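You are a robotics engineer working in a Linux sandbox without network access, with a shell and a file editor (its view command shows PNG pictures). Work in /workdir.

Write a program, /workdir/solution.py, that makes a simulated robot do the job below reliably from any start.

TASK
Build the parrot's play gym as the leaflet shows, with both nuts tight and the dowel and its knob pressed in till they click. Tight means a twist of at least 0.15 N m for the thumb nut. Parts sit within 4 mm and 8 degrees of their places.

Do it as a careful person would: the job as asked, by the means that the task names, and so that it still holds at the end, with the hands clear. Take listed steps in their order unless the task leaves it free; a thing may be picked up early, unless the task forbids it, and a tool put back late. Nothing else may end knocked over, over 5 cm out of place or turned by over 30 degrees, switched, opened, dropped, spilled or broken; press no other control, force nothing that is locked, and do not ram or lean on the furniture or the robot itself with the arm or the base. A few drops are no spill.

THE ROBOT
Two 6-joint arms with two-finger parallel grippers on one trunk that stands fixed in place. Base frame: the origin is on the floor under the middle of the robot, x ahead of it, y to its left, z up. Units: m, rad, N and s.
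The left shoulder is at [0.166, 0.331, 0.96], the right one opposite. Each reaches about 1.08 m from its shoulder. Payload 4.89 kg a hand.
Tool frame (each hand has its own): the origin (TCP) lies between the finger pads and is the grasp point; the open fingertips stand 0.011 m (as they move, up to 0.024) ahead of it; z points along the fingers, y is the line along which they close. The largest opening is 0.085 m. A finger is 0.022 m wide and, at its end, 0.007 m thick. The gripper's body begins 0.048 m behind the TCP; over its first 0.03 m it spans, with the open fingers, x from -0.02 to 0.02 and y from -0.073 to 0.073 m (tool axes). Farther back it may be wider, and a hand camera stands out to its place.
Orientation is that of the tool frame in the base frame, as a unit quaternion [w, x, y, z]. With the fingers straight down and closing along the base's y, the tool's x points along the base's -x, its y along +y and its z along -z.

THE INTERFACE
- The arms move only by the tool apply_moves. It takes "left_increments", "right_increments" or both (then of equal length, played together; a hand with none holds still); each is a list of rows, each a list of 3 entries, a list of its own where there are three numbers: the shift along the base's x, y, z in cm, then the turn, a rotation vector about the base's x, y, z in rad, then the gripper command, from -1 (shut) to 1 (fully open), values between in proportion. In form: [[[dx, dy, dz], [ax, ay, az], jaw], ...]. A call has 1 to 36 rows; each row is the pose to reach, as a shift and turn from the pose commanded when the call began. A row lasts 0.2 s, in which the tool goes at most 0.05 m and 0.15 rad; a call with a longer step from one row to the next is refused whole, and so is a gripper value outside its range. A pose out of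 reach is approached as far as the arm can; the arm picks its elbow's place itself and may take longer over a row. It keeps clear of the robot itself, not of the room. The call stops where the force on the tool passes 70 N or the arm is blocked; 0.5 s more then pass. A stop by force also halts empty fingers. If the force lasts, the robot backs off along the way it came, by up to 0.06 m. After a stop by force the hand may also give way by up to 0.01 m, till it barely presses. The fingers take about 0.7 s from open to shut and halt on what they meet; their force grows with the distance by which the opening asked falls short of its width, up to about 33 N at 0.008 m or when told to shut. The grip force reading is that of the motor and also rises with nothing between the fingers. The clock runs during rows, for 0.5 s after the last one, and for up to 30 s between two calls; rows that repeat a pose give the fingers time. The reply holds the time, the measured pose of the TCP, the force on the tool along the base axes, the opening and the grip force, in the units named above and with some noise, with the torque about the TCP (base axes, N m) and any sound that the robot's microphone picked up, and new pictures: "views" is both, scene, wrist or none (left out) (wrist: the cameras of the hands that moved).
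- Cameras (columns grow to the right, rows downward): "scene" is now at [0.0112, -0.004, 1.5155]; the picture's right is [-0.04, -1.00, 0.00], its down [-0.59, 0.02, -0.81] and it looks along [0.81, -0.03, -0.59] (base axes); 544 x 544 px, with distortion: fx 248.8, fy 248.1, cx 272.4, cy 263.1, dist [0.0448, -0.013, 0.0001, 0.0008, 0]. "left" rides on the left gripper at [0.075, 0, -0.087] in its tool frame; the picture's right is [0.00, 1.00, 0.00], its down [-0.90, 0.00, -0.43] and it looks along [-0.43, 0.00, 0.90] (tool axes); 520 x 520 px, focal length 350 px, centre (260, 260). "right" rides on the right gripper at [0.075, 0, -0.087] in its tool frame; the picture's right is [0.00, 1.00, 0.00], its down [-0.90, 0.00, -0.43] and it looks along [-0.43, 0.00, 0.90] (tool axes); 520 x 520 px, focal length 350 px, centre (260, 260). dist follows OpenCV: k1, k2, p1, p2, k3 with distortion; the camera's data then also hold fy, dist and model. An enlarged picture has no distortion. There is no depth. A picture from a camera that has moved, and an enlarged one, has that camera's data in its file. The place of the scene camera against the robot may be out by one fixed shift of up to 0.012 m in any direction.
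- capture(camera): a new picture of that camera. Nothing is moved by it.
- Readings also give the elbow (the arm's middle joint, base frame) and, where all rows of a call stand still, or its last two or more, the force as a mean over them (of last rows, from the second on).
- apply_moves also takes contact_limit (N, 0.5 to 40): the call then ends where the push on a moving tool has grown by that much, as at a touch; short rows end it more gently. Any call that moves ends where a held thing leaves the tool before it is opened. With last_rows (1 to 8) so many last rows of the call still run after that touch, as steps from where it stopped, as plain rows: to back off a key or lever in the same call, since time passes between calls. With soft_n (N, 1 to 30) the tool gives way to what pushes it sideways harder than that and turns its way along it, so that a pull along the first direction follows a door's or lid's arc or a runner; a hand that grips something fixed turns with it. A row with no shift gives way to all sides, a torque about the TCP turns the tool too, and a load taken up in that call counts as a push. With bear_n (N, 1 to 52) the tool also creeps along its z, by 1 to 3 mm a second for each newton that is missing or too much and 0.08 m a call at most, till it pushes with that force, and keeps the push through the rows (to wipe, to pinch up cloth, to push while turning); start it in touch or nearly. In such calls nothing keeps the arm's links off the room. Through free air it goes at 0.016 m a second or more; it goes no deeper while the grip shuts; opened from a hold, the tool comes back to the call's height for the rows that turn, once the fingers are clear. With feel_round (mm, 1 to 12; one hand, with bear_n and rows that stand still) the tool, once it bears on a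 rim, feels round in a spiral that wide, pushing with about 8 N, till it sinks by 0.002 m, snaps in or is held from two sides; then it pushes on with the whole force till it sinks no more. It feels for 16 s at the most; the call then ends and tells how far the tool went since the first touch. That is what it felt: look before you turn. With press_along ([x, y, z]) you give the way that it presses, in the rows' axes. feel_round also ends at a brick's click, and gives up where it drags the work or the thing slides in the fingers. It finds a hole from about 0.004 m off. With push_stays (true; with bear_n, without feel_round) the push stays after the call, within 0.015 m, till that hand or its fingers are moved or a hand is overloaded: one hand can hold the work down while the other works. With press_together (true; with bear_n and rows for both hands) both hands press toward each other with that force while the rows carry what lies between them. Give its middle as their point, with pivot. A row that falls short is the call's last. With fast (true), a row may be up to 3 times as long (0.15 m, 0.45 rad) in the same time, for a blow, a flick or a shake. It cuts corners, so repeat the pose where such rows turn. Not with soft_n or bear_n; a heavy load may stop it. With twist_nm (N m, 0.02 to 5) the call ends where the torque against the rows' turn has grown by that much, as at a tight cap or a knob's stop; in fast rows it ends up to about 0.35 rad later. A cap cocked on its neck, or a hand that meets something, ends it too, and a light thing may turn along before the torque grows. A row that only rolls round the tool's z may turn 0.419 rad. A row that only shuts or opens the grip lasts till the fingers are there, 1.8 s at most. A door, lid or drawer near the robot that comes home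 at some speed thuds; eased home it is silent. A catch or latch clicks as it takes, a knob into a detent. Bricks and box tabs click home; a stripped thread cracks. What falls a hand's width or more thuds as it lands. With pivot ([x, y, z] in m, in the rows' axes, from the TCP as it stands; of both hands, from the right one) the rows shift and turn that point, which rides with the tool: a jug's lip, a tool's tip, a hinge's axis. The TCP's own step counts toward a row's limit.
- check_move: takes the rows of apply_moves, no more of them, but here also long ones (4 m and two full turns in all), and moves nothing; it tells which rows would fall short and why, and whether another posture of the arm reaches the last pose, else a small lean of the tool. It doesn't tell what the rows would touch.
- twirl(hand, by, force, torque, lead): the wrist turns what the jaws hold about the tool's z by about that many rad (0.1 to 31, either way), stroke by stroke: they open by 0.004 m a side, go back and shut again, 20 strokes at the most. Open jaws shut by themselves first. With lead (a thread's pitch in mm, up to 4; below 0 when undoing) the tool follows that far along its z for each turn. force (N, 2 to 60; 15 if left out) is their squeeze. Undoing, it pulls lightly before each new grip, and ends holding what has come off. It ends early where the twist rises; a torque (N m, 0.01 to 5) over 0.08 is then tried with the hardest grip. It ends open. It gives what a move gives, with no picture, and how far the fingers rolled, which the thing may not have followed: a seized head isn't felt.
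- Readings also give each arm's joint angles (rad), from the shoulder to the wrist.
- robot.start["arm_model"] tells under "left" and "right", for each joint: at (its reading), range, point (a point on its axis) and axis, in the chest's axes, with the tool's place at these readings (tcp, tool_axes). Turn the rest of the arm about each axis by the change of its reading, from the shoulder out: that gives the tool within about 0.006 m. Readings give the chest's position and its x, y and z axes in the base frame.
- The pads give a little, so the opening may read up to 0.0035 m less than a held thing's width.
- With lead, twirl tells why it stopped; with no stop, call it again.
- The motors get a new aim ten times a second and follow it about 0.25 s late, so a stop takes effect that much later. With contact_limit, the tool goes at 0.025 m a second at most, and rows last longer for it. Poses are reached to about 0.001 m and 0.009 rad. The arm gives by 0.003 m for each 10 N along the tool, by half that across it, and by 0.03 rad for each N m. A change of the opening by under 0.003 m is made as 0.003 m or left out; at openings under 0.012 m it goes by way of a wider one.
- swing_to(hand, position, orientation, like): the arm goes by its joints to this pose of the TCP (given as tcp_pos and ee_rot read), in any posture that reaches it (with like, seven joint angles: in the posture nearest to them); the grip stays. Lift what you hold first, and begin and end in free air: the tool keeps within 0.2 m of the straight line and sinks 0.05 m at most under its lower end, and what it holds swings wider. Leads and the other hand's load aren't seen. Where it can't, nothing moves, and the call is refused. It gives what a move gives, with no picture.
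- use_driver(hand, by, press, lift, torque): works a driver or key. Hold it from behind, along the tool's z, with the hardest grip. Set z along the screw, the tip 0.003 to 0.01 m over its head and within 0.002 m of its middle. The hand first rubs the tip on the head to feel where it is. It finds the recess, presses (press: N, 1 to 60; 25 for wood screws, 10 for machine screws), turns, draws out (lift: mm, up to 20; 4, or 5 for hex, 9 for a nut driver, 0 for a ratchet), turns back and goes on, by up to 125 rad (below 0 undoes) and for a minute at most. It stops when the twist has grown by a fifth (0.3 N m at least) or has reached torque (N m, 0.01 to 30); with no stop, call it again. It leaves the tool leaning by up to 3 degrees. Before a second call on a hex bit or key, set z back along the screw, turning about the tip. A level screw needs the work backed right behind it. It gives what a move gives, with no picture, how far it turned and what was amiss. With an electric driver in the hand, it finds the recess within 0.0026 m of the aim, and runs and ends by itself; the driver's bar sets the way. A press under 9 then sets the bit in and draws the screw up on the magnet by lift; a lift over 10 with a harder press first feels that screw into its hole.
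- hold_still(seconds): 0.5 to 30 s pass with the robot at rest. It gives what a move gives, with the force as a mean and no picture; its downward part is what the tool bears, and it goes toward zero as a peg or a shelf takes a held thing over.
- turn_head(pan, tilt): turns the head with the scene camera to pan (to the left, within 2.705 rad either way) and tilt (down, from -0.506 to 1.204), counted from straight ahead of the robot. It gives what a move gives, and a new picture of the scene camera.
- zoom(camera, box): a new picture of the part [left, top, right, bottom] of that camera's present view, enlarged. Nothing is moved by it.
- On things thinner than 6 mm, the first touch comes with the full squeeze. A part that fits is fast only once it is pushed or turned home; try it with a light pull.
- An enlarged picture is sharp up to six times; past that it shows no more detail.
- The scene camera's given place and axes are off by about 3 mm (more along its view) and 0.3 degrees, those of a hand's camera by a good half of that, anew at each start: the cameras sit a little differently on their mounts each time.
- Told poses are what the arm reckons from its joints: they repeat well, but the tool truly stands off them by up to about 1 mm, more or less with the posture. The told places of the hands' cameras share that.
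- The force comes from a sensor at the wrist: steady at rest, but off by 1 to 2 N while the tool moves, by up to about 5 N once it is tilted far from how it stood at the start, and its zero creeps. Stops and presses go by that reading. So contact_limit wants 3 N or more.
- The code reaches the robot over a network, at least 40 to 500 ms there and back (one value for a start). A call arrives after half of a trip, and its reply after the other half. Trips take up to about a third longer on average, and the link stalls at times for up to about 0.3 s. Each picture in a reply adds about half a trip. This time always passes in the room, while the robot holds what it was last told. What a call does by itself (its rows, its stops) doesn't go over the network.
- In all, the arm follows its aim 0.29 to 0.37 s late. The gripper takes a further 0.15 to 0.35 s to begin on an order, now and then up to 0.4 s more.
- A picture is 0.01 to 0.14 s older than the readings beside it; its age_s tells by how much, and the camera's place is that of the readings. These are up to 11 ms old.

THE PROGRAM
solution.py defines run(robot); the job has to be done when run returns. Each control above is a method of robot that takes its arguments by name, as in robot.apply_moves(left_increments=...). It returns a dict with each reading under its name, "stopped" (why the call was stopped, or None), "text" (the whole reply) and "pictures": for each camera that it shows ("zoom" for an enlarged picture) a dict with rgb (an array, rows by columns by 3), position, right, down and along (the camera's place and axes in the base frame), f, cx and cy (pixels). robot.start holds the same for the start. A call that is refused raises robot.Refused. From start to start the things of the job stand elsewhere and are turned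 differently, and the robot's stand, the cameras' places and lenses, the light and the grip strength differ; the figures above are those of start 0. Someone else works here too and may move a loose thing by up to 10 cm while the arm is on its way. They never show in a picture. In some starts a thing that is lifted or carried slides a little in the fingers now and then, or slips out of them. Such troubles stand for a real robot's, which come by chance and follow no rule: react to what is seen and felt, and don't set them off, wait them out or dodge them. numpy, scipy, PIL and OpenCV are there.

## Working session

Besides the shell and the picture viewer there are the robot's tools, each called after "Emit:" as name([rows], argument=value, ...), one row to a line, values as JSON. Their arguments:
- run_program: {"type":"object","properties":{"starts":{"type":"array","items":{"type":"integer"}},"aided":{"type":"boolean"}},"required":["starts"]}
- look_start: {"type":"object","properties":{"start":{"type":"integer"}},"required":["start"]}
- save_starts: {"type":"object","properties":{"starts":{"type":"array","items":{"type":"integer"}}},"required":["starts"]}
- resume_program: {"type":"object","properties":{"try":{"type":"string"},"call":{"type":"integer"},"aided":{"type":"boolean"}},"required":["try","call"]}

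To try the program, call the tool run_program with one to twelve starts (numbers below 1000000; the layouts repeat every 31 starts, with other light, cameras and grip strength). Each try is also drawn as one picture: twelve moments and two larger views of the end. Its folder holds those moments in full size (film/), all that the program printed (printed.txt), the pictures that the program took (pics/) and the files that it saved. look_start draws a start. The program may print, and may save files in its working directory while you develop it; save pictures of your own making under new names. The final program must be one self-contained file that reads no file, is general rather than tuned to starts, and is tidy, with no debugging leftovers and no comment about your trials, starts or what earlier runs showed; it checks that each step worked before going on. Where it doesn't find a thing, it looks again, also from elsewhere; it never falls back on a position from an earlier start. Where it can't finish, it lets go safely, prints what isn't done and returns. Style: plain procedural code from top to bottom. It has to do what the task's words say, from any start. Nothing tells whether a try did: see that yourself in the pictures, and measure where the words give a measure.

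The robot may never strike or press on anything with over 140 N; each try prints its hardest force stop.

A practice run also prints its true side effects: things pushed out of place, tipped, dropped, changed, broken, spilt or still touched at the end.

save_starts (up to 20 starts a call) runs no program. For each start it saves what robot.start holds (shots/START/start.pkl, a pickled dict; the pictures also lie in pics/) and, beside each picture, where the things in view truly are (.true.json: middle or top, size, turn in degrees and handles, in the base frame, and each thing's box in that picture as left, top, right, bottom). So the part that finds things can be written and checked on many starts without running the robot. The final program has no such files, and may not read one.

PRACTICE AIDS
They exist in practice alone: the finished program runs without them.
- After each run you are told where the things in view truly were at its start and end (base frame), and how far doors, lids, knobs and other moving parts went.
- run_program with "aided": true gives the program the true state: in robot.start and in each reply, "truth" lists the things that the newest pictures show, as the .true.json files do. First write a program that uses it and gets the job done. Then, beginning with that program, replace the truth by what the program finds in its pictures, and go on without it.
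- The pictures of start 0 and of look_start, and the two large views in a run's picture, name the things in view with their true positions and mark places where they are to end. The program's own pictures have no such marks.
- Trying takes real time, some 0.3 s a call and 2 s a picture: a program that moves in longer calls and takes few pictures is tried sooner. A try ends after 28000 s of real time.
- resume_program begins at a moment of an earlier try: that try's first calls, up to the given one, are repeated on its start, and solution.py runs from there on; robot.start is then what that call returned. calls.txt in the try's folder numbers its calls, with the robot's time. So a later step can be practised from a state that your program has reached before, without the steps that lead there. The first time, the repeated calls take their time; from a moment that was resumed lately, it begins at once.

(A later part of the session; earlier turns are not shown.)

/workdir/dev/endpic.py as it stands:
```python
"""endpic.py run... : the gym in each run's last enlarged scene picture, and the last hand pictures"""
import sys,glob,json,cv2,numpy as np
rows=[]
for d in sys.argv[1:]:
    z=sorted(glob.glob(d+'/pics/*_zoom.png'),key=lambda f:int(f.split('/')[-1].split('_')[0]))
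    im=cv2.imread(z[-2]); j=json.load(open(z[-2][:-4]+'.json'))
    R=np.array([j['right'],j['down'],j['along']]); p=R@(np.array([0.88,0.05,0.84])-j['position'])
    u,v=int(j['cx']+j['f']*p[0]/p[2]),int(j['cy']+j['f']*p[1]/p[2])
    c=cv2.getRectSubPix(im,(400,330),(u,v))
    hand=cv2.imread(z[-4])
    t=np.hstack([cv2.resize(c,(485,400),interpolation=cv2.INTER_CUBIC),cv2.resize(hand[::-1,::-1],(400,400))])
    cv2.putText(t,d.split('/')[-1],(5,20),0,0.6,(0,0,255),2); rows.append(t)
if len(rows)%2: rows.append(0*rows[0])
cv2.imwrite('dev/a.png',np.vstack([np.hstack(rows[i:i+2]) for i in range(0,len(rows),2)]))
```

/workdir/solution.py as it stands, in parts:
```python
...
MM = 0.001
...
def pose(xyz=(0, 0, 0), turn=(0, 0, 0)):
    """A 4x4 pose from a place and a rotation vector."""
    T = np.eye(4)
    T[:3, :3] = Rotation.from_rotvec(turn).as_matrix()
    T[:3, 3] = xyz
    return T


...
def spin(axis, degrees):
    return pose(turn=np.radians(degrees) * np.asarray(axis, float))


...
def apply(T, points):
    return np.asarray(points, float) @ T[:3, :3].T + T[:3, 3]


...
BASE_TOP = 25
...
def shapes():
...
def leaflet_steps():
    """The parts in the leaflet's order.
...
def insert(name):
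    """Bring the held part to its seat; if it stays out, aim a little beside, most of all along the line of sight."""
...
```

Emit:
run_program(starts=[147,148,149,150,151,152,153,154,155,156], aided=false)

```text
start 147: the program ran to its end; ended at 1928 s after 691 calls; force stops 0; side effects: none; picture: runs/047_start147/film.png
truly, at the start (base frame, m): play gym base middle [0.864, 0.0, 0.752], turned -81.0 degrees; perch post middle [0.906, 0.36, 0.841], turned -87.0 degrees; perch post middle [0.981, 0.364, 0.841], turned -87.0 degrees; long perch middle [0.668, -0.013, 0.749], turned -105.0 degrees; ladder side middle [0.944, 0.306, 0.814], turned -87.0 degrees; ladder side middle [0.947, 0.252, 0.814], turned -87.0 degrees; red rung middle [0.663, 0.258, 0.749], turned 110.0 degrees; yellow rung middle [0.803, 0.278, 0.749], turned 131.0 degrees; green rung middle [0.719, 0.443, 0.749], turned -65.0 degrees; blue rung middle [0.896, 0.493, 0.749], turned -161.0 degrees; blue chew block middle [0.968, -0.373, 0.749], turned -74.0 degrees; orange chew wheel middle [1.014, -0.447, 0.748], turned -162.0 degrees; purple chew block middle [0.67, -0.432, 0.749], turned 176.0 degrees; yellow chew wheel middle [0.672, -0.3, 0.748], turned -169.0 degrees; red chew block middle [0.79, -0.274, 0.749], turned 129.0 degrees; feed cup middle [1.113, -0.267, 0.758], turned 52.0 degrees
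truly, at the end (base frame, m): play gym base middle [0.864, 0.002, 0.752], turned -81.0 degrees; perch post middle [0.954, -0.12, 0.844], turned -82.0 degrees; perch post middle [0.909, 0.146, 0.845], turned -82.0 degrees; long perch middle [0.932, 0.014, 0.924], turned -81.0 degrees; ladder side middle [0.831, 0.039, 0.817], turned -80.0 degrees; ladder side middle [0.82, 0.104, 0.817], turned -81.0 degrees; red rung middle [0.779, 0.064, 0.798], turned 99.0 degrees; yellow rung middle [0.809, 0.069, 0.824], turned 99.0 degrees; green rung middle [0.841, 0.073, 0.85], turned -81.0 degrees; blue rung middle [0.873, 0.081, 0.876], turned 99.0 degrees; blue chew block middle [0.831, -0.042, 0.78], turned 9.0 degrees; orange chew wheel middle [0.831, -0.043, 0.797], turned -169.0 degrees; purple chew block middle [0.831, -0.042, 0.814], turned 159.0 degrees; yellow chew wheel middle [0.831, -0.042, 0.831], turned -145.0 degrees; red chew block middle [0.83, -0.042, 0.848], turned 99.0 degrees; feed cup middle [0.823, -0.124, 0.774], turned 45.0 degrees
the red block has slipped out of the fingers
The play gym is built.

start 148: the program ran to its end; ended at 1706 s after 605 calls; force stops 0; side effects: none; picture: runs/047_start148/film.png
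truly, at the start (base frame, m): play gym base middle [0.843, 0.019, 0.752], turned -92.0 degrees; perch post middle [0.864, 0.413, 0.841], turned -87.0 degrees; perch post middle [0.939, 0.417, 0.841], turned -87.0 degrees; long perch middle [0.682, 0.077, 0.749], turned -99.0 degrees; ladder side middle [0.902, 0.359, 0.814], turned -87.0 degrees; ladder side middle [0.905, 0.305, 0.814], turned -87.0 degrees; red rung middle [0.733, 0.469, 0.749], turned 144.0 degrees; yellow rung middle [0.661, 0.31, 0.749], turned 67.0 degrees; green rung middle [0.767, 0.323, 0.749], turned -116.0 degrees; blue rung middle [1.031, 0.156, 0.749], turned -85.0 degrees; blue chew block middle [0.694, -0.254, 0.749], turned 178.0 degrees; orange chew wheel middle [0.709, -0.345, 0.748], turned -23.0 degrees; purple chew block middle [0.635, -0.165, 0.749], turned 67.0 degrees; yellow chew wheel middle [0.813, -0.303, 0.748], turned -81.0 degrees; red chew block middle [0.986, -0.207, 0.749], turned 133.0 degrees; feed cup middle [1.001, -0.019, 0.758], turned -126.0 degrees
truly, at the end (base frame, m): play gym base middle [0.842, 0.019, 0.752], turned -93.0 degrees; perch post middle [0.904, -0.119, 0.844], turned -94.0 degrees; perch post middle [0.916, 0.151, 0.844], turned -94.0 degrees; long perch middle [0.91, 0.017, 0.924], turned -92.0 degrees; ladder side middle [0.817, 0.062, 0.817], turned -92.0 degrees; ladder side middle [0.82, 0.128, 0.817], turned -92.0 degrees; red rung middle [0.771, 0.098, 0.798], turned 87.0 degrees; yellow rung middle [0.803, 0.096, 0.824], turned -93.0 degrees; green rung middle [0.835, 0.095, 0.85], turned 87.0 degrees; blue rung middle [0.867, 0.094, 0.876], turned -93.0 degrees; blue chew block middle [0.8, -0.018, 0.78], turned -93.0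 degrees; orange chew wheel middle [0.8, -0.017, 0.797], turned -9.0 degrees; purple chew block middle [0.8, -0.016, 0.814], turned 28.0 degrees; yellow chew wheel middle [0.8, -0.017, 0.831], turned -73.0 degrees; red chew block middle [0.8, -0.017, 0.848], turned 87.0 degrees; feed cup middle [0.843, -0.099, 0.774], turned -175.0 degrees
the perch is not where it was
The play gym is built.

start 149: the program ran to its end; ended at 1582 s after 588 calls; force stops 0; side effects: none; picture: runs/047_start149/film.png
truly, at the start (base frame, m): play gym base middle [0.883, 0.121, 0.752], turned -85.0 degrees; perch post middle [0.872, 0.49, 0.841], turned -76.0 degrees; perch post middle [0.944, 0.509, 0.841], turned -76.0 degrees; long perch middle [0.702, 0.142, 0.749], turned -89.0 degrees; ladder side middle [0.919, 0.445, 0.814], turned -76.0 degrees; ladder side middle [0.932, 0.392, 0.814], turned -76.0 degrees; red rung middle [0.631, 0.258, 0.749], turned -82.0 degrees; yellow rung middle [0.755, 0.383, 0.749], turned -93.0 degrees; green rung middle [0.655, 0.393, 0.749], turned -108.0 degrees; blue rung middle [0.713, 0.517, 0.749], turned 48.0 degrees; blue chew block middle [0.709, -0.32, 0.749], turned 17.0 degrees; orange chew wheel middle [0.813, -0.39, 0.748], turned 178.0 degrees; purple chew block middle [0.615, -0.032, 0.749], turned 136.0 degrees; yellow chew wheel middle [0.827, -0.091, 0.748], turned -74.0 degrees; red chew block middle [0.787, -0.157, 0.749], turned -174.0 degrees; feed cup middle [0.935, -0.145, 0.758], turned 146.0 degrees
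truly, at the end (base frame, m): play gym base middle [0.847, 0.113, 0.752], turned -84.0 degrees; perch post middle [0.928, -0.014, 0.844], turned -85.0 degrees; perch post middle [0.901, 0.254, 0.844], turned -85.0 degrees; long perch middle [0.915, 0.12, 0.924], turned -84.0 degrees; ladder side middle [0.816, 0.152, 0.817], turned -84.0 degrees; ladder side middle [0.809, 0.218, 0.817], turned -84.0 degrees; red rung middle [0.765, 0.18, 0.798], turned -84.0 degrees; yellow rung middle [0.797, 0.183, 0.824], turned 96.0 degrees; green rung middle [0.828, 0.186, 0.85], turned 96.0 degrees; blue rung middle [0.861, 0.191, 0.876], turned -84.0 degrees; blue chew block middle [0.812, 0.071, 0.78], turned 96.0 degrees; orange chew wheel middle [0.811, 0.071, 0.797], turned -163.0 degrees; purple chew block middle [0.81, 0.071, 0.814], turned 156.0 degrees; yellow chew wheel middle [0.811, 0.071, 0.831], turned -26.0 degrees; red chew block middle [0.81, 0.071, 0.848], turned -174.0 degrees; feed cup middle [0.865, -0.004, 0.774], turned 126.0 degrees
The play gym is built.

start 150: the program ran to its end; ended at 1634 s after 649 calls; force stops 0; side effects: none; picture: runs/047_start150/film.png
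truly, at the start (base frame, m): play gym base middle [0.859, -0.066, 0.752], turned -90.0 degrees; perch post middle [0.84, 0.302, 0.841], turned -98.0 degrees; perch post middle [0.914, 0.291, 0.841], turned -98.0 degrees; long perch middle [0.725, -0.085, 0.749], turned -92.0 degrees; ladder side middle [0.867, 0.242, 0.814], turned -98.0 degrees; ladder side middle [0.859, 0.188, 0.814], turned -98.0 degrees; red rung middle [0.729, 0.17, 0.749], turned -114.0 degrees; yellow rung middle [0.637, 0.178, 0.749], turned -108.0 degrees; green rung middle [0.827, 0.411, 0.749], turned -49.0 degrees; blue rung middle [0.671, 0.398, 0.749], turned -101.0 degrees; blue chew block middle [0.852, -0.529, 0.749], turned -45.0 degrees; orange chew wheel middle [0.905, -0.384, 0.748], turned -41.0 degrees; purple chew block middle [0.743, -0.439, 0.749], turned -144.0 degrees; yellow chew wheel middle [0.745, -0.354, 0.748], turned 169.0 degrees; red chew block middle [0.754, -0.543, 0.749], turned -57.0 degrees; feed cup middle [0.932, -0.299, 0.758], turned -43.0 degrees
truly, at the end (base frame, m): play gym base middle [0.859, -0.066, 0.752], turned -90.0 degrees; perch post middle [0.928, -0.2, 0.845], turned -91.0 degrees; perch post middle [0.927, 0.069, 0.845], turned -91.0 degrees; long perch middle [0.928, -0.065, 0.924], turned -90.0 degrees; ladder side middle [0.833, -0.024, 0.817], turned -90.0 degrees; ladder side middle [0.832, 0.042, 0.817], turned -90.0 degrees; red rung middle [0.784, 0.009, 0.798], turned 90.0 degrees; yellow rung middle [0.817, 0.009, 0.824], turned -90.0 degrees; green rung middle [0.848, 0.008, 0.85], turned -90.0 degrees; blue rung middle [0.881, 0.009, 0.876], turned 90.0 degrees; purple chew block middle [0.819, -0.103, 0.814],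 turned -150.0 degrees; yellow chew wheel middle [0.819, -0.104, 0.831], turned -170.0 degrees; red chew block middle [0.82, -0.103, 0.848], turned 0.0 degrees; feed cup middle [0.866, -0.183, 0.774], turned -60.0 degrees; feed cup middle [0.798, -0.184, 0.774], turned -23.0 degrees; thumb nut middle [0.928, -0.2, 0.941], turned 70.0 degrees
The play gym is built.

start 151: the program ran to its end; ended at 1588 s after 589 calls; force stops 0; side effects: none; picture: runs/047_start151/film.png
truly, at the start (base frame, m): play gym base middle [0.896, 0.177, 0.752], turned -88.0 degrees; perch post middle [0.879, 0.547, 0.841], turned -88.0 degrees; perch post middle [0.954, 0.549, 0.841], turned -88.0 degrees; long perch middle [0.733, 0.086, 0.749], turned -98.0 degrees; ladder side middle [0.916, 0.492, 0.814], turned -88.0 degrees; ladder side middle [0.918, 0.438, 0.814], turned -88.0 degrees; red rung middle [0.67, 0.371, 0.749], turned -90.0 degrees; yellow rung middle [0.72, 0.415, 0.749], turned 99.0 degrees; green rung middle [0.787, 0.46, 0.749], turned -110.0 degrees; blue rung middle [0.748, 0.616, 0.749], turned 121.0 degrees; blue chew block middle [0.641, -0.047, 0.749], turned -127.0 degrees; orange chew wheel middle [1.016, -0.08, 0.748], turned -1.0 degrees; purple chew block middle [0.924, -0.142, 0.749], turned -22.0 degrees; yellow chew wheel middle [0.847, -0.065, 0.748], turned -37.0 degrees; red chew block middle [0.738, -0.255, 0.749], turned -22.0 degrees; feed cup middle [0.936, -0.055, 0.758], turned 135.0 degrees
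truly, at the end (base frame, m): play gym base middle [0.831, 0.178, 0.752], turned -87.0 degrees; perch post middle [0.907, 0.047, 0.845], turned -88.0 degrees; perch post middle [0.891, 0.316, 0.845], turned -88.0 degrees; long perch middle [0.898, 0.182, 0.924], turned -87.0 degrees; ladder side middle [0.801, 0.218, 0.817], turned -87.0 degrees; ladder side middle [0.797, 0.284, 0.817], turned -87.0 degrees; red rung middle [0.752, 0.248, 0.798], turned 93.0 degrees; yellow rung middle [0.783, 0.249, 0.824], turned -87.0 degrees; green rung middle [0.815, 0.252, 0.85], turned 94.0 degrees; blue rung middle [0.848, 0.255, 0.876], turned 93.0 degrees; blue chew block middle [0.793, 0.138, 0.78], turned -86.0 degrees; orange chew wheel middle [0.793, 0.138, 0.797], turned -20.0 degrees; purple chew block middle [0.793, 0.138, 0.814], turned -27.0 degrees; yellow chew wheel middle [0.793, 0.138, 0.831], turned -5.0 degrees; red chew block middle [0.793, 0.137, 0.848], turned 3.0 degrees; feed cup middle [0.776, 0.057, 0.774], turned 135.0 degrees
The play gym is built.

start 152: the program ran to its end; ended at 1979 s after 717 calls; force stops 0; side effects: none; picture: runs/047_start152/film.png
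truly, at the start (base frame, m): play gym base middle [0.833, 0.012, 0.752], turned 80.0 degrees; perch post middle [0.865, 0.378, 0.841], turned -90.0 degrees; perch post middle [0.94, 0.378, 0.841], turned -90.0 degrees; long perch middle [0.652, -0.073, 0.749], turned -90.0 degrees; ladder side middle [0.9, 0.322, 0.814], turned -90.0 degrees; ladder side middle [0.9, 0.268, 0.814], turned -90.0 degrees; red rung middle [0.751, 0.27, 0.749], turned 91.0 degrees; yellow rung middle [0.726, 0.491, 0.749], turned 169.0 degrees; green rung middle [0.931, 0.482, 0.749], turned 3.0 degrees; blue rung middle [0.739, 0.412, 0.749], turned -1.0 degrees; blue chew block middle [0.736, -0.447, 0.749], turned 37.0 degrees; orange chew wheel middle [0.83, -0.43, 0.748], turned 139.0 degrees; purple chew block middle [0.744, -0.367, 0.749], turned -167.0 degrees; yellow chew wheel middle [0.724, -0.216, 0.748], turned -147.0 degrees; red chew block middle [0.871, -0.248, 0.749], turned -77.0 degrees; feed cup middle [1.007, -0.454, 0.758], turned -141.0 degrees
truly, at the end (base frame, m): play gym base middle [0.833, 0.013, 0.752], turned 80.0 degrees; perch post middle [0.79, 0.157, 0.845], turned -101.0 degrees; perch post middle [0.743, -0.109, 0.845], turned -101.0 degrees; long perch middle [0.766, 0.024, 0.924], turned -100.0 degrees; ladder side middle [0.853, -0.034, 0.817], turned 80.0 degrees; ladder side middle [0.841, -0.099, 0.817], turned 80.0 degrees; blue rung middle [0.799, -0.059, 0.876], turned 80.0 degrees; blue chew block middle [0.879, 0.042, 0.78], turned 170.0 degrees; orange chew wheel middle [0.879, 0.042, 0.797], turned -137.0 degrees; purple chew block middle [0.879, 0.042, 0.814], turned -100.0 degrees; yellow chew wheel middle [0.879, 0.042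, 0.831], turned -160.0 degrees; red chew block middle [0.879, 0.042, 0.848], turned -9.0 degrees; feed cup middle [0.915, 0.118, 0.774], turned -62.0 degrees; feed cup middle [0.849, 0.13, 0.774], turned 94.0 degrees; thumb nut middle [0.743, -0.109, 0.941], turned -61.0 degrees; thumb nut middle [0.79, 0.157, 0.941], turned 16.0 degrees
the left post is not at home in its seat
the fingers did not get the left post up
The play gym is built.

start 153: the program ran to its end; ended at 1662 s after 614 calls; force stops 0; side effects: none; picture: runs/047_start153/film.png
truly, at the start (base frame, m): play gym base middle [0.867, -0.034, 0.752], turned -78.0 degrees; perch post middle [0.89, 0.34, 0.841], turned -86.0 degrees; perch post middle [0.964, 0.345, 0.841], turned -86.0 degrees; long perch middle [0.695, -0.061, 0.749], turned -90.0 degrees; ladder side middle [0.928, 0.287, 0.814], turned -86.0 degrees; ladder side middle [0.932, 0.233, 0.814], turned -86.0 degrees; red rung middle [0.74, 0.177, 0.749], turned -3.0 degrees; yellow rung middle [0.791, 0.432, 0.749], turned -118.0 degrees; green rung middle [0.648, 0.137, 0.749], turned -88.0 degrees; blue rung middle [0.674, 0.291, 0.749], turned 109.0 degrees; blue chew block middle [0.75, -0.38, 0.749], turned -125.0 degrees; orange chew wheel middle [0.941, -0.256, 0.748], turned 42.0 degrees; purple chew block middle [0.685, -0.296, 0.749], turned 151.0 degrees; yellow chew wheel middle [0.823, -0.382, 0.748], turned -134.0 degrees; feed cup middle [1.012, -0.514, 0.758], turned -179.0 degrees; feed cup middle [0.951, -0.354, 0.758], turned 167.0 degrees
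truly, at the end (base frame, m): play gym base middle [0.866, -0.033, 0.752], turned -78.0 degrees; perch post middle [0.961, -0.151, 0.844], turned -80.0 degrees; perch post middle [0.905, 0.113, 0.844], turned -79.0 degrees; long perch middle [0.933, -0.019, 0.924], turned -78.0 degrees; ladder side middle [0.831, 0.002, 0.817], turned -78.0 degrees; ladder side middle [0.818, 0.067, 0.817], turned -78.0 degrees; red rung middle [0.778, 0.025, 0.798], turned -78.0 degrees; yellow rung middle [0.81, 0.031, 0.824], turned 102.0 degrees; green rung middle [0.84, 0.038, 0.85], turned -78.0 degrees; blue rung middle [0.872, 0.046, 0.876], turned 102.0 degrees; blue chew block middle [0.835, -0.079, 0.78], turned 12.0 degrees; orange chew wheel middle [0.835, -0.079, 0.797], turned 47.0 degrees; purple chew block middle [0.835, -0.078, 0.814], turned 102.0 degrees; yellow chew wheel middle [0.834, -0.079, 0.831], turned -122.0 degrees; red chew block middle [0.834, -0.079, 0.848], turned 11.0 degrees; feed cup middle [0.83, -0.161, 0.774], turned -138.0 degrees
The play gym is built.

start 154: the program ran to its end; ended at 1611 s after 595 calls; force stops 0; side effects: none; picture: runs/047_start154/film.png
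truly, at the start (base frame, m): play gym base middle [0.855, 0.0, 0.752], turned -90.0 degrees; perch post middle [0.856, 0.353, 0.841], turned -88.0 degrees; perch post middle [0.931, 0.356, 0.841], turned -88.0 degrees; long perch middle [0.714, 0.116, 0.749], turned 87.0 degrees; ladder side middle [0.893, 0.298, 0.814], turned -88.0 degrees; ladder side middle [0.895, 0.244, 0.814], turned -88.0 degrees; red rung middle [0.717, 0.523, 0.749], turned 79.0 degrees; yellow rung middle [0.656, 0.136, 0.749], turned 80.0 degrees; green rung middle [0.922, 0.477, 0.749], turned 89.0 degrees; blue rung middle [0.778, 0.377, 0.749], turned -87.0 degrees; blue chew block middle [0.692, -0.465, 0.749], turned 65.0 degrees; orange chew wheel middle [1.029, -0.286, 0.748], turned 35.0 degrees; purple chew block middle [0.899, -0.417, 0.749], turned -146.0 degrees; yellow chew wheel middle [0.7, -0.182, 0.748], turned -20.0 degrees; red chew block middle [1.007, -0.102, 0.749], turned -150.0 degrees; feed cup middle [0.913, -0.236, 0.758], turned -97.0 degrees
truly, at the end (base frame, m): play gym base middle [0.854, -0.001, 0.752], turned -90.0 degrees; perch post middle [0.921, -0.136, 0.844], turned -92.0 degrees; perch post middle [0.923, 0.134, 0.845], turned -92.0 degrees; long perch middle [0.922, 0.0, 0.924], turned 90.0 degrees; ladder side middle [0.827, 0.041, 0.817], turned -90.0 degrees; ladder side middle [0.828, 0.107, 0.817], turned -90.0 degrees; red rung middle [0.78, 0.075, 0.798], turned -90.0 degrees; yellow rung middle [0.812, 0.075, 0.824], turned 90.0 degrees; green rung middle [0.844, 0.074, 0.85], turned -90.0 degrees; blue rung middle [0.876, 0.075, 0.876], turned 90.0 degrees; orange chew wheel middle [0.813, -0.039, 0.797], turned 50.0 degrees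; purple chew block middle [0.813, -0.038, 0.814], turned -90.0 degrees; yellow chew wheel middle [0.813, -0.039, 0.831], turned -19.0 degrees; red chew block middle [0.813, -0.039, 0.848], turned 179.0 degrees; feed cup middle [0.859, -0.119, 0.774], turned -114.0 degrees; feed cup middle [0.792, -0.118, 0.774], turned -83.0 degrees
The play gym is built.

start 155: the program ran to its end; ended at 1722 s after 662 calls; force stops 0; side effects: none; picture: runs/047_start155/film.png
truly, at the start (base frame, m): play gym base middle [0.889, 0.073, 0.752], turned -90.0 degrees; perch post middle [0.86, 0.479, 0.841], turned -94.0 degrees; perch post middle [0.934, 0.474, 0.841], turned -94.0 degrees; long perch middle [0.67, 0.01, 0.749], turned -84.0 degrees; ladder side middle [0.891, 0.421, 0.814], turned -94.0 degrees; ladder side middle [0.887, 0.367, 0.814], turned -94.0 degrees; red rung middle [0.671, 0.272, 0.749], turned -95.0 degrees; yellow rung middle [0.738, 0.44, 0.749], turned -31.0 degrees; green rung middle [0.765, 0.314, 0.749], turned -103.0 degrees; blue rung middle [1.026, 0.389, 0.749], turned -122.0 degrees; blue chew block middle [0.764, -0.171, 0.749], turned 35.0 degrees; orange chew wheel middle [0.96, -0.388, 0.748], turned -40.0 degrees; purple chew block middle [0.873, -0.13, 0.749], turned -68.0 degrees; yellow chew wheel middle [0.692, -0.246, 0.748], turned -127.0 degrees; red chew block middle [0.694, -0.418, 0.749], turned -127.0 degrees; feed cup middle [0.845, -0.255, 0.758], turned 152.0 degrees
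truly, at the end (base frame, m): play gym base middle [0.843, 0.074, 0.752], turned -89.0 degrees; perch post middle [0.913, -0.06, 0.845], turned -91.0 degrees; perch post middle [0.909, 0.21, 0.844], turned -90.0 degrees; long perch middle [0.912, 0.076, 0.924], turned -89.0 degrees; ladder side middle [0.815, 0.116, 0.817], turned -89.0 degrees; ladder side middle [0.815, 0.182, 0.817], turned -89.0 degrees; red rung middle [0.767, 0.148, 0.798], turned 91.0 degrees; yellow rung middle [0.799, 0.148, 0.824], turned -89.0 degrees; green rung middle [0.83, 0.149, 0.85], turned 91.0 degrees; blue rung middle [0.863, 0.151, 0.876], turned 91.0 degrees; purple chew block middle [0.803, 0.035, 0.814], turned -29.0 degrees; red chew block middle [0.803, 0.035, 0.848], turned -90.0 degrees; feed cup middle [0.851, -0.044, 0.774], turned 136.0 degrees; feed cup middle [0.783, -0.045, 0.774], turned 156.0 degrees; thumb nut middle [0.913, -0.06, 0.941], turned 40.0 degrees; thumb nut middle [0.909, 0.21, 0.941], turned 128.0 degrees
the red block is not where it was
The play gym is built.

start 156: the program ran to its end; ended at 1689 s after 649 calls; force stops 0; side effects: none; picture: runs/047_start156/film.png
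truly, at the start (base frame, m): play gym base middle [0.847, 0.06, 0.752], turned -89.0 degrees; perch post middle [0.847, 0.433, 0.841], turned -89.0 degrees; perch post middle [0.922, 0.434, 0.841], turned -89.0 degrees; long perch middle [0.694, 0.045, 0.749], turned -84.0 degrees; ladder side middle [0.883, 0.378, 0.814], turned -89.0 degrees; ladder side middle [0.884, 0.324, 0.814], turned -89.0 degrees; red rung middle [0.717, 0.32, 0.749], turned 82.0 degrees; yellow rung middle [1.001, 0.221, 0.749], turned -78.0 degrees; green rung middle [0.855, 0.504, 0.749], turned 3.0 degrees; blue rung middle [0.677, 0.494, 0.749], turned 96.0 degrees; blue chew block middle [0.796, -0.262, 0.749], turned 8.0 degrees; orange chew wheel middle [0.647, -0.276, 0.748], turned 28.0 degrees; purple chew block middle [0.77, -0.358, 0.749], turned 63.0 degrees; yellow chew wheel middle [0.939, -0.337, 0.748], turned -140.0 degrees; red chew block middle [1.035, -0.285, 0.749], turned -12.0 degrees; feed cup middle [0.818, -0.195, 0.758], turned 157.0 degrees
truly, at the end (base frame, m): play gym base middle [0.847, 0.06, 0.752], turned -89.0 degrees; perch post middle [0.916, -0.074, 0.844], turned -91.0 degrees; perch post middle [0.914, 0.196, 0.844], turned -91.0 degrees; long perch middle [0.915, 0.062, 0.924], turned -89.0 degrees; ladder side middle [0.819, 0.102, 0.817], turned -90.0 degrees; ladder side middle [0.819, 0.168, 0.817], turned -89.0 degrees; red rung middle [0.771, 0.135, 0.798], turned -90.0 degrees; yellow rung middle [0.803, 0.136, 0.824], turned -90.0 degrees; green rung middle [0.835, 0.135, 0.85], turned -90.0 degrees; blue rung middle [0.867, 0.136, 0.876], turned -90.0 degrees; blue chew block middle [0.808, 0.022, 0.78], turned 91.0 degrees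; orange chew wheel middle [0.807, 0.022, 0.797], turned -21.0 degrees; purple chew block middle [0.808, 0.022, 0.814], turned 91.0 degrees; yellow chew wheel middle [0.807, 0.023, 0.831], turned -125.0 degrees; red chew block middle [0.807, 0.022, 0.848], turned 1.0 degrees; feed cup middle [0.786, -0.058, 0.774], turned -176.0 degrees
The play gym is built.
```

```bash
cd /workdir; cmp solution.py dev/plain_047.py && echo same; OMP_NUM_THREADS=1 python dev/endpic.py runs/047_start*; ls runs/047_start152
```

```text
same
calls.txt
film
film.png
pics
printed.txt
solution.py
```

View /workdir/dev/a.png

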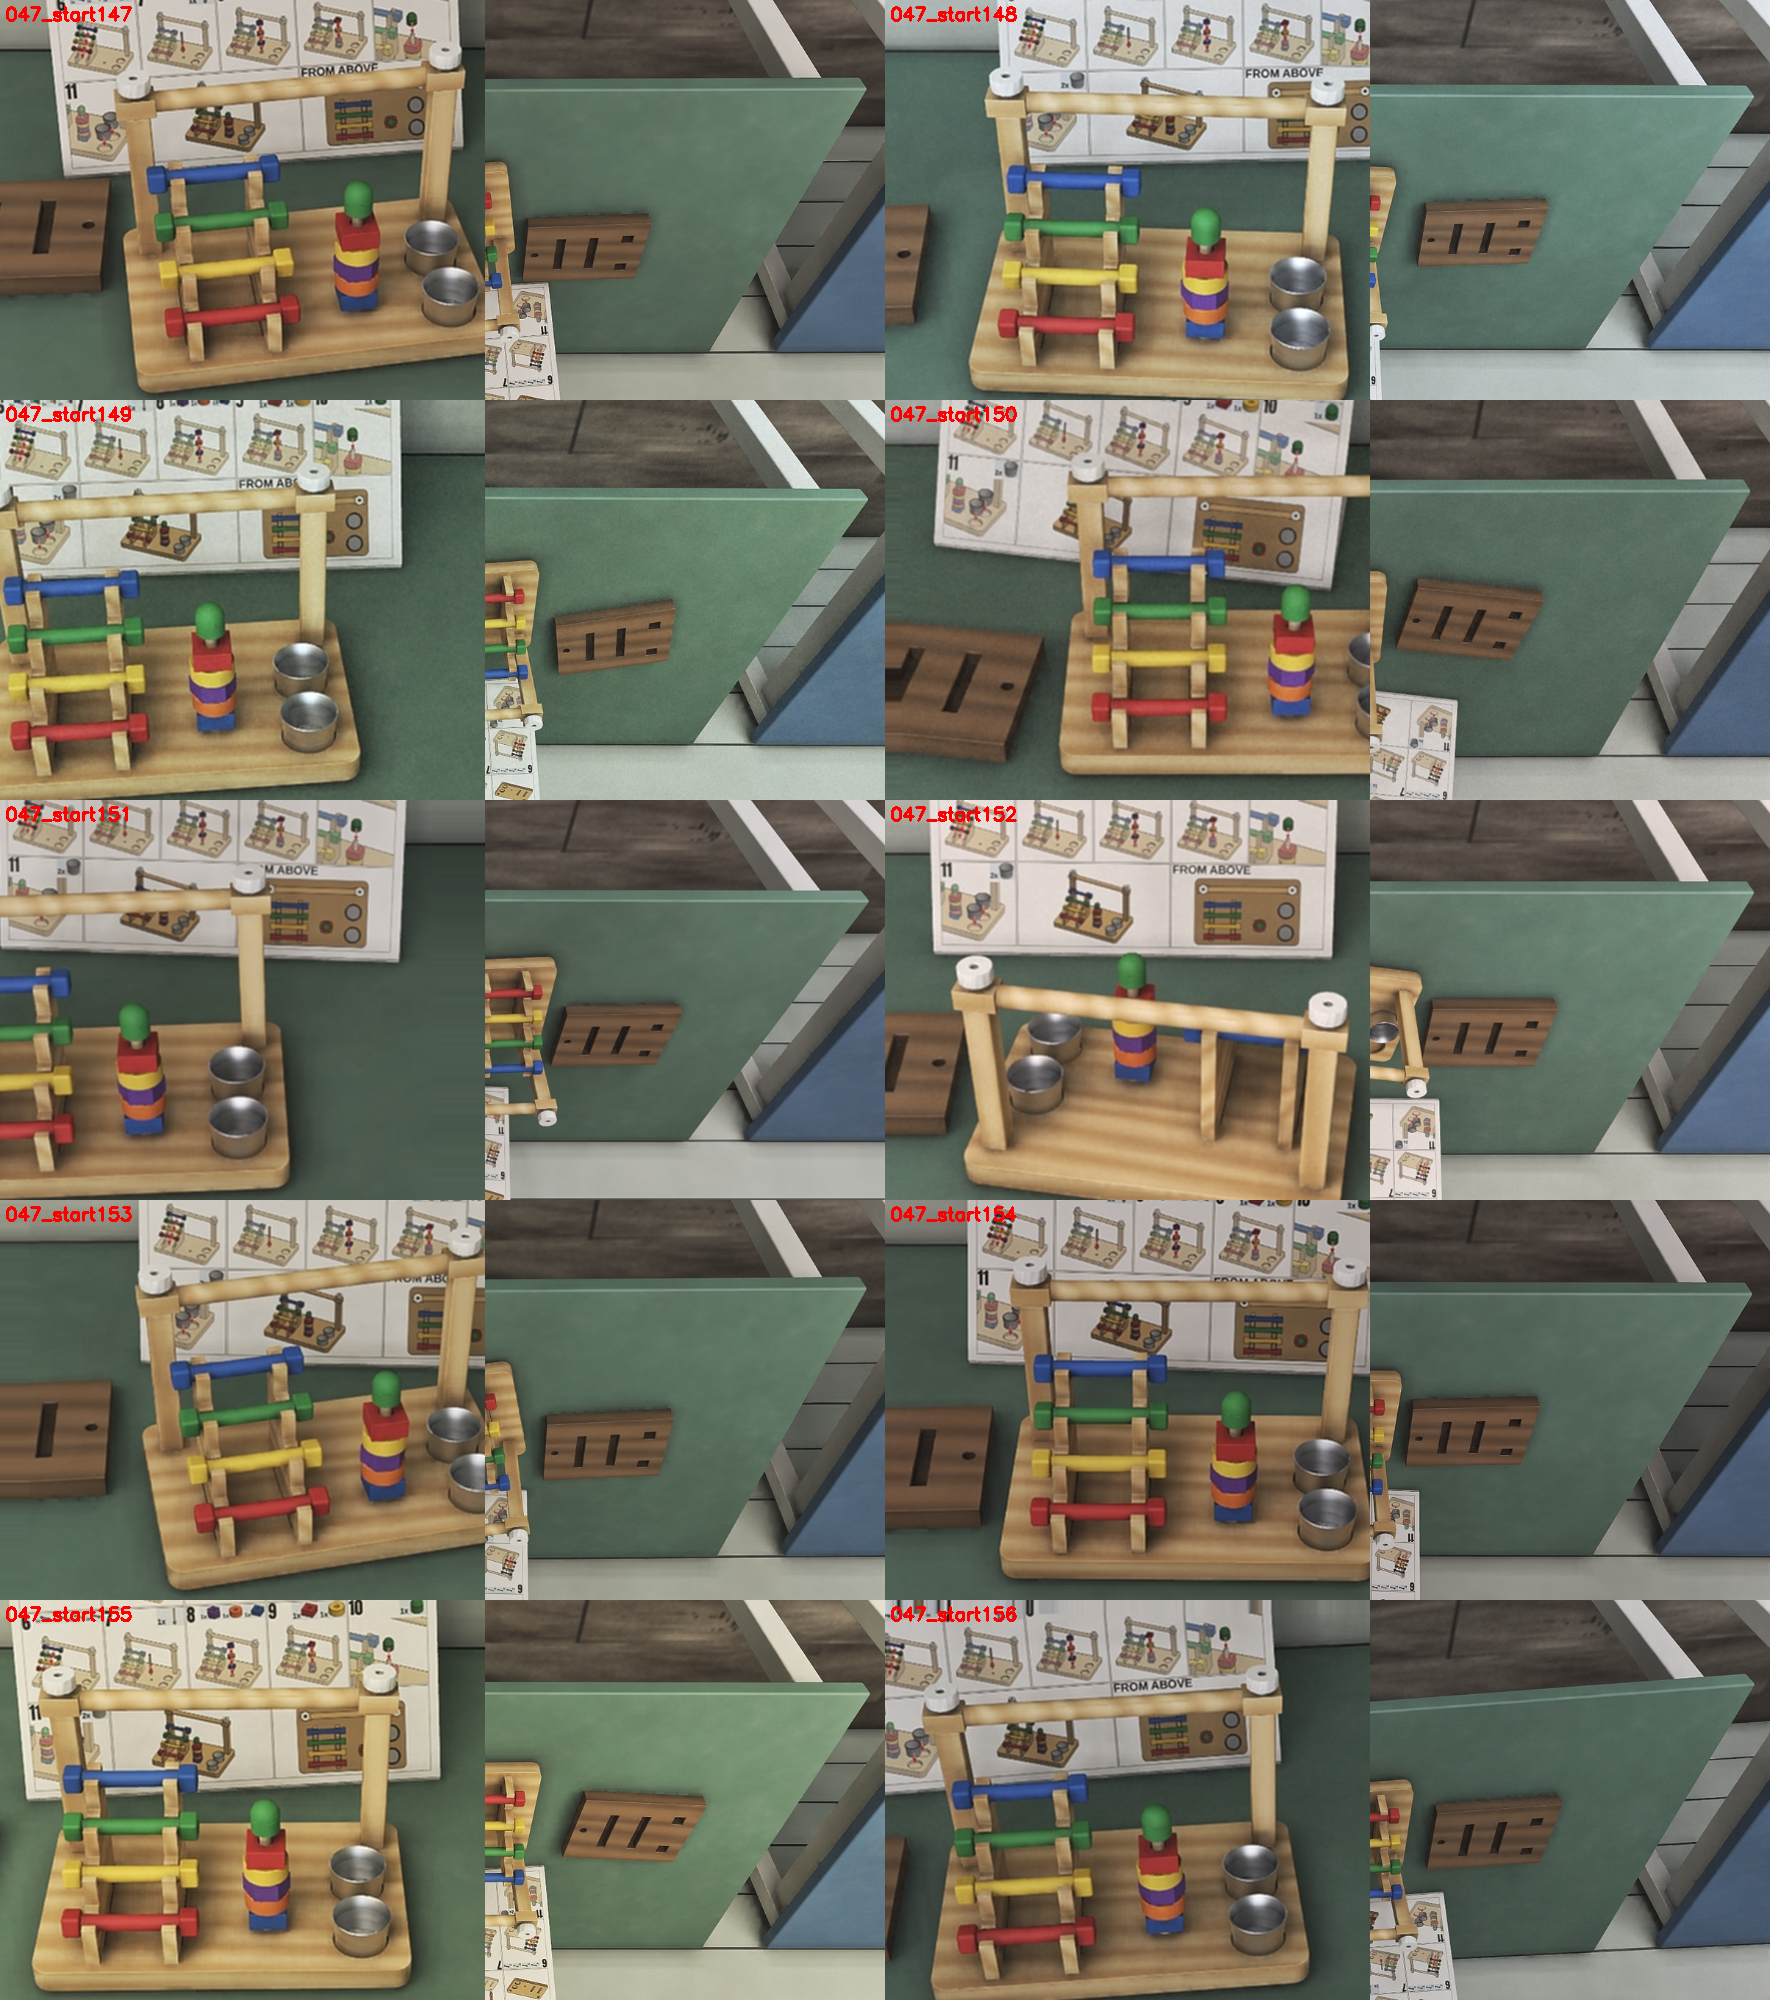

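```bash
cd /workdir; cat > dev/q5.py <<'EOF'
"""seat errors from the true end positions, typed in from the run's reply"""
import sys; sys.path.insert(0,'dev')
import numpy as np
exec(open('solution.py').read())
D={
147:((.864,.002,-81),dict(post=[(.954,-.12,.844),(.909,.146,.845)],perch=[(.932,.014,.924)],side=[(.831,.039,.817),(.82,.104,.817)],rung=[(.779,.064,.798),(.809,.069,.824),(.841,.073,.85),(.873,.081,.876)],chew=[(.831,-.042,.78),(.831,-.043,.797),(.831,-.042,.814),(.831,-.042,.831),(.83,-.042,.848)],cup=[(.823,-.124,.774)])),
148:((.842,.019,-93),dict(post=[(.904,-.119,.844),(.916,.151,.844)],perch=[(.91,.017,.924)],side=[(.817,.062,.817),(.82,.128,.817)],rung=[(.771,.098,.798),(.803,.096,.824),(.835,.095,.85),(.867,.094,.876)],chew=[(.8,-.018,.78),(.8,-.017,.797),(.8,-.016,.814),(.8,-.017,.831),(.8,-.017,.848)],cup=[(.843,-.099,.774)])),
149:((.847,.113,-84),dict(post=[(.928,-.014,.844),(.901,.254,.844)],perch=[(.915,.12,.924)],side=[(.816,.152,.817),(.809,.218,.817)],rung=[(.765,.18,.798),(.797,.183,.824),(.828,.186,.85),(.861,.191,.876)],chew=[(.812,.071,.78),(.811,.071,.797),(.81,.071,.814),(.811,.071,.831),(.81,.071,.848)],cup=[(.865,-.004,.774)])),
150:((.859,-.066,-90),dict(post=[(.928,-.2,.845),(.927,.069,.845)],perch=[(.928,-.065,.924)],side=[(.833,-.024,.817),(.832,.042,.817)],rung=[(.784,.009,.798),(.817,.009,.824),(.848,.008,.85),(.881,.009,.876)],chew=[(.819,-.103,.814),(.819,-.104,.831),(.82,-.103,.848)],cup=[(.866,-.183,.774),(.798,-.184,.774)],nut=[(.928,-.2,.941)])),
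151:((.831,.178,-87),dict(post=[(.907,.047,.845),(.891,.316,.845)],perch=[(.898,.182,.924)],side=[(.801,.218,.817),(.797,.284,.817)],rung=[(.752,.248,.798),(.783,.249,.824),(.815,.252,.85),(.848,.255,.876)],chew=[(.793,.138,.78),(.793,.138,.797),(.793,.138,.814),(.793,.138,.831),(.793,.137,.848)],cup=[(.776,.057,.774)])),
152:((.833,.013,80),dict(post=[(.79,.157,.845),(.743,-.109,.845)],perch=[(.766,.024,.924)],side=[(.853,-.034,.817),(.841,-.099,.817)],rung=[(.799,-.059,.876)],chew=[(.879,.042,z) for z in(.78,.797,.814,.831,.848)],cup=[(.915,.118,.774),(.849,.13,.774)],nut=[(.743,-.109,.941),(.79,.157,.941)])),
153:((.866,-.033,-78),dict(post=[(.961,-.151,.844),(.905,.113,.844)],perch=[(.933,-.019,.924)],side=[(.831,.002,.817),(.818,.067,.817)],rung=[(.778,.025,.798),(.81,.031,.824),(.84,.038,.85),(.872,.046,.876)],chew=[(.835,-.079,.78),(.835,-.079,.797),(.835,-.078,.814),(.834,-.079,.831),(.834,-.079,.848)],cup=[(.83,-.161,.774)])),
154:((.854,-.001,-90),dict(post=[(.921,-.136,.844),(.923,.134,.845)],perch=[(.922,0,.924)],side=[(.827,.041,.817),(.828,.107,.817)],rung=[(.78,.075,.798),(.812,.075,.824),(.844,.074,.85),(.876,.075,.876)],chew=[(.813,-.039,.797),(.813,-.038,.814),(.813,-.039,.831),(.813,-.039,.848)],cup=[(.859,-.119,.774),(.792,-.118,.774)])),
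155:((.843,.074,-89),dict(post=[(.913,-.06,.845),(.909,.21,.844)],perch=[(.912,.076,.924)],side=[(.815,.116,.817),(.815,.182,.817)],rung=[(.767,.148,.798),(.799,.148,.824),(.83,.149,.85),(.863,.151,.876)],chew=[(.803,.035,.814),(.803,.035,.848)],cup=[(.851,-.044,.774),(.783,-.045,.774)],nut=[(.913,-.06,.941),(.909,.21,.941)])),
156:((.847,.06,-89),dict(post=[(.916,-.074,.844),(.914,.196,.844)],perch=[(.915,.062,.924)],side=[(.819,.102,.817),(.819,.168,.817)],rung=[(.771,.135,.798),(.803,.136,.824),(.835,.135,.85),(.867,.136,.876)],chew=[(.808,.022,.78),(.807,.022,.797),(.808,.022,.814),(.807,.023,.831),(.807,.022,.848)],cup=[(.786,-.058,.774)])),
}
for s,(b,parts) in D.items():
    B=pose([b[0],b[1],0.74])@spin(Z,b[2]+90)
    seats=[(n,apply(B@pose((seat+BASE_TOP*Z)*MM),shapes()[k]['middle'])) for n,k,c,seat,m,e in leaflet_steps() if k not in('dowel','knob')]
    out=[min((1000*np.linalg.norm(m-p),n) for n,m in seats) for ps in parts.values() for p in ps]
    print(s,len(out),['%s %.1f'%(n,e) for e,n in sorted(out)[::-1][:3]])
EOF
OMP_NUM_THREADS=1 python dev/q5.py; cat runs/047_start152/printed.txt; ls runs/047_start152/pics | grep png | tr '\n' ' ' | cut -c1-5000; for s in 147 148 149 150 151 152 153 154 155 156; do echo -n "$s: "; grep -ci "snap\|click" runs/047_start$s/calls.txt; done; head -3 runs/047_start152/calls.txt
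```

```text
147 15 ['right post 2.1', 'blue rung 1.9', 'front cup 1.8']
148 15 ['left post 1.6', 'right post 1.6', 'blue rung 1.6']
149 15 ['blue rung 1.8', 'red block 1.3', 'purple hexagon 1.3']
150 15 ['red block 1.5', 'right nut 1.5', 'right ladder side 1.4']
151 15 ['yellow rung 2.2', 'left ladder side 1.8', 'green rung 1.5']
152 15 ['blue rung 2.1', 'yellow wheel 1.6', 'red block 1.6']
153 15 ['yellow rung 2.0', 'blue rung 1.9', 'red rung 1.4']
154 15 ['yellow rung 1.7', 'red rung 1.7', 'blue rung 1.7']
155 15 ['blue rung 2.0', 'left ladder side 1.4', 'perch 1.3']
156 15 ['yellow rung 2.0', 'yellow wheel 1.9', 'left post 1.7']
the left post is not at home in its seat
the fingers did not get the left post up
The play gym is built.
000_left.png 000_right.png 000_scene.png 004_scene.png 005_zoom.png 006_zoom.png 007_zoom.png 011_right.png 013_right.png 016_right.png 019_right.png 023_left.png 026_left.png 029_left.png 032_left.png 035_zoom.png 036_zoom.png 037_zoom.png 038_zoom.png 040_zoom.png 041_zoom.png 042_zoom.png 044_zoom.png 045_zoom.png 047_left.png 056_left.png 058_left.png 064_left.png 067_zoom.png 068_zoom.png 069_zoom.png 071_left.png 080_left.png 083_left.png 087_left.png 091_zoom.png 094_zoom.png 095_zoom.png 096_zoom.png 098_right.png 106_zoom.png 107_zoom.png 108_zoom.png 111_zoom.png 113_right.png 120_right.png 122_right.png 130_right.png 132_zoom.png 133_zoom.png 134_zoom.png 137_right.png 145_right.png 147_right.png 151_right.png 154_zoom.png 155_zoom.png 156_zoom.png 158_right.png 165_right.png 167_right.png 222_right.png 224_zoom.png 225_zoom.png 226_zoom.png 228_right.png 236_right.png 238_right.png 240_right.png 351_right.png 353_zoom.png 354_zoom.png 355_zoom.png 357_left.png 366_left.png 368_left.png 378_zoom.png 380_zoom.png 381_zoom.png 382_zoom.png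 385_left.png 392_left.png 394_left.png 400_right.png 408_right.png 410_right.png 417_zoom.png 419_zoom.png 420_zoom.png 421_zoom.png 423_left.png 431_left.png 433_left.png 439_right.png 446_right.png 448_right.png 453_right.png 455_zoom.png 456_zoom.png 457_zoom.png 459_left.png 467_left.png 469_left.png 473_left.png 476_zoom.png 477_zoom.png 478_zoom.png 480_left.png 487_left.png 489_left.png 493_left.png 495_zoom.png 496_zoom.png 497_zoom.png 499_left.png 507_left.png 509_left.png 515_right.png 523_right.png 525_right.png 529_right.png 531_zoom.png 532_zoom.png 533_zoom.png 535_left.png 542_left.png 544_left.png 556_zoom.png 558_zoom.png 560_zoom.png 561_zoom.png 562_zoom.png 565_right.png 572_right.png 574_right.png 583_right.png 585_zoom.png 586_zoom.png 587_zoom.png 589_right.png 596_right.png 598_right.png 604_right.png 606_zoom.png 607_zoom.png 608_zoom.png 610_right.png 618_right.png 620_right.png 626_right.png 628_zoom.png 629_zoom.png 630_zoom.png 633_left.png 640_left.png 643_left.png 648_left.png 650_zoom.png 651_zoom.png 652_zoom.png 654_right.png 661_right.png 663_right.png 668_right.png 670_zoom.png 671_zoom.png 672_zoom.png 674_right.png 682_right.png 684_right.png 701_zoom.png 710_zoom.png 712_zoom.png 714_zoom.png 715_zoom.png 716_zoom.png 720_left.png 728_left.png 730_left.png 736_left.png 739_zoom.png 740_zoom.png 741_zoom.png 744_right.png 752_right.png 754_right.png 760_left.png 767_left.png 769_left.png 773_left.png 775_zoom.png 776_zoom.png 777_zoom.png 
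147: 0
148: 0
149: 0
150: 0
151: 0
152: 0
153: 0
154: 0
155: 0
156: 0
1 4.7 s apply_moves
2 8.1 s apply_moves
3 9.3 s turn_head
```

```bash
cd /workdir; python - <<'EOF'
import cv2,numpy as np
d='runs/047_start152/pics/'
ns=['071_left','083_left','087_left','091_zoom','096_zoom','098_right','108_zoom','111_zoom','113_right','130_right','710_zoom','773_left']
ims=[]
for n in ns:
    im=cv2.resize(cv2.imread(d+n+'.png'),(460,460)); cv2.putText(im,n,(5,20),0,0.6,(0,0,255),2); ims.append(im)
cv2.imwrite('dev/a.png',np.vstack([np.hstack(ims[i:i+4]) for i in range(0,12,4)]))
ims=[]
for n in ['529_right','712_zoom','760_left']:
    im=cv2.resize(cv2.imread(d+n+'.png'),(560,560)); cv2.putText(im,n,(5,20),0,0.6,(0,0,255),2); ims.append(im)
cv2.imwrite('dev/b.png',np.hstack(ims))
EOF
```

```text
(no output)
```

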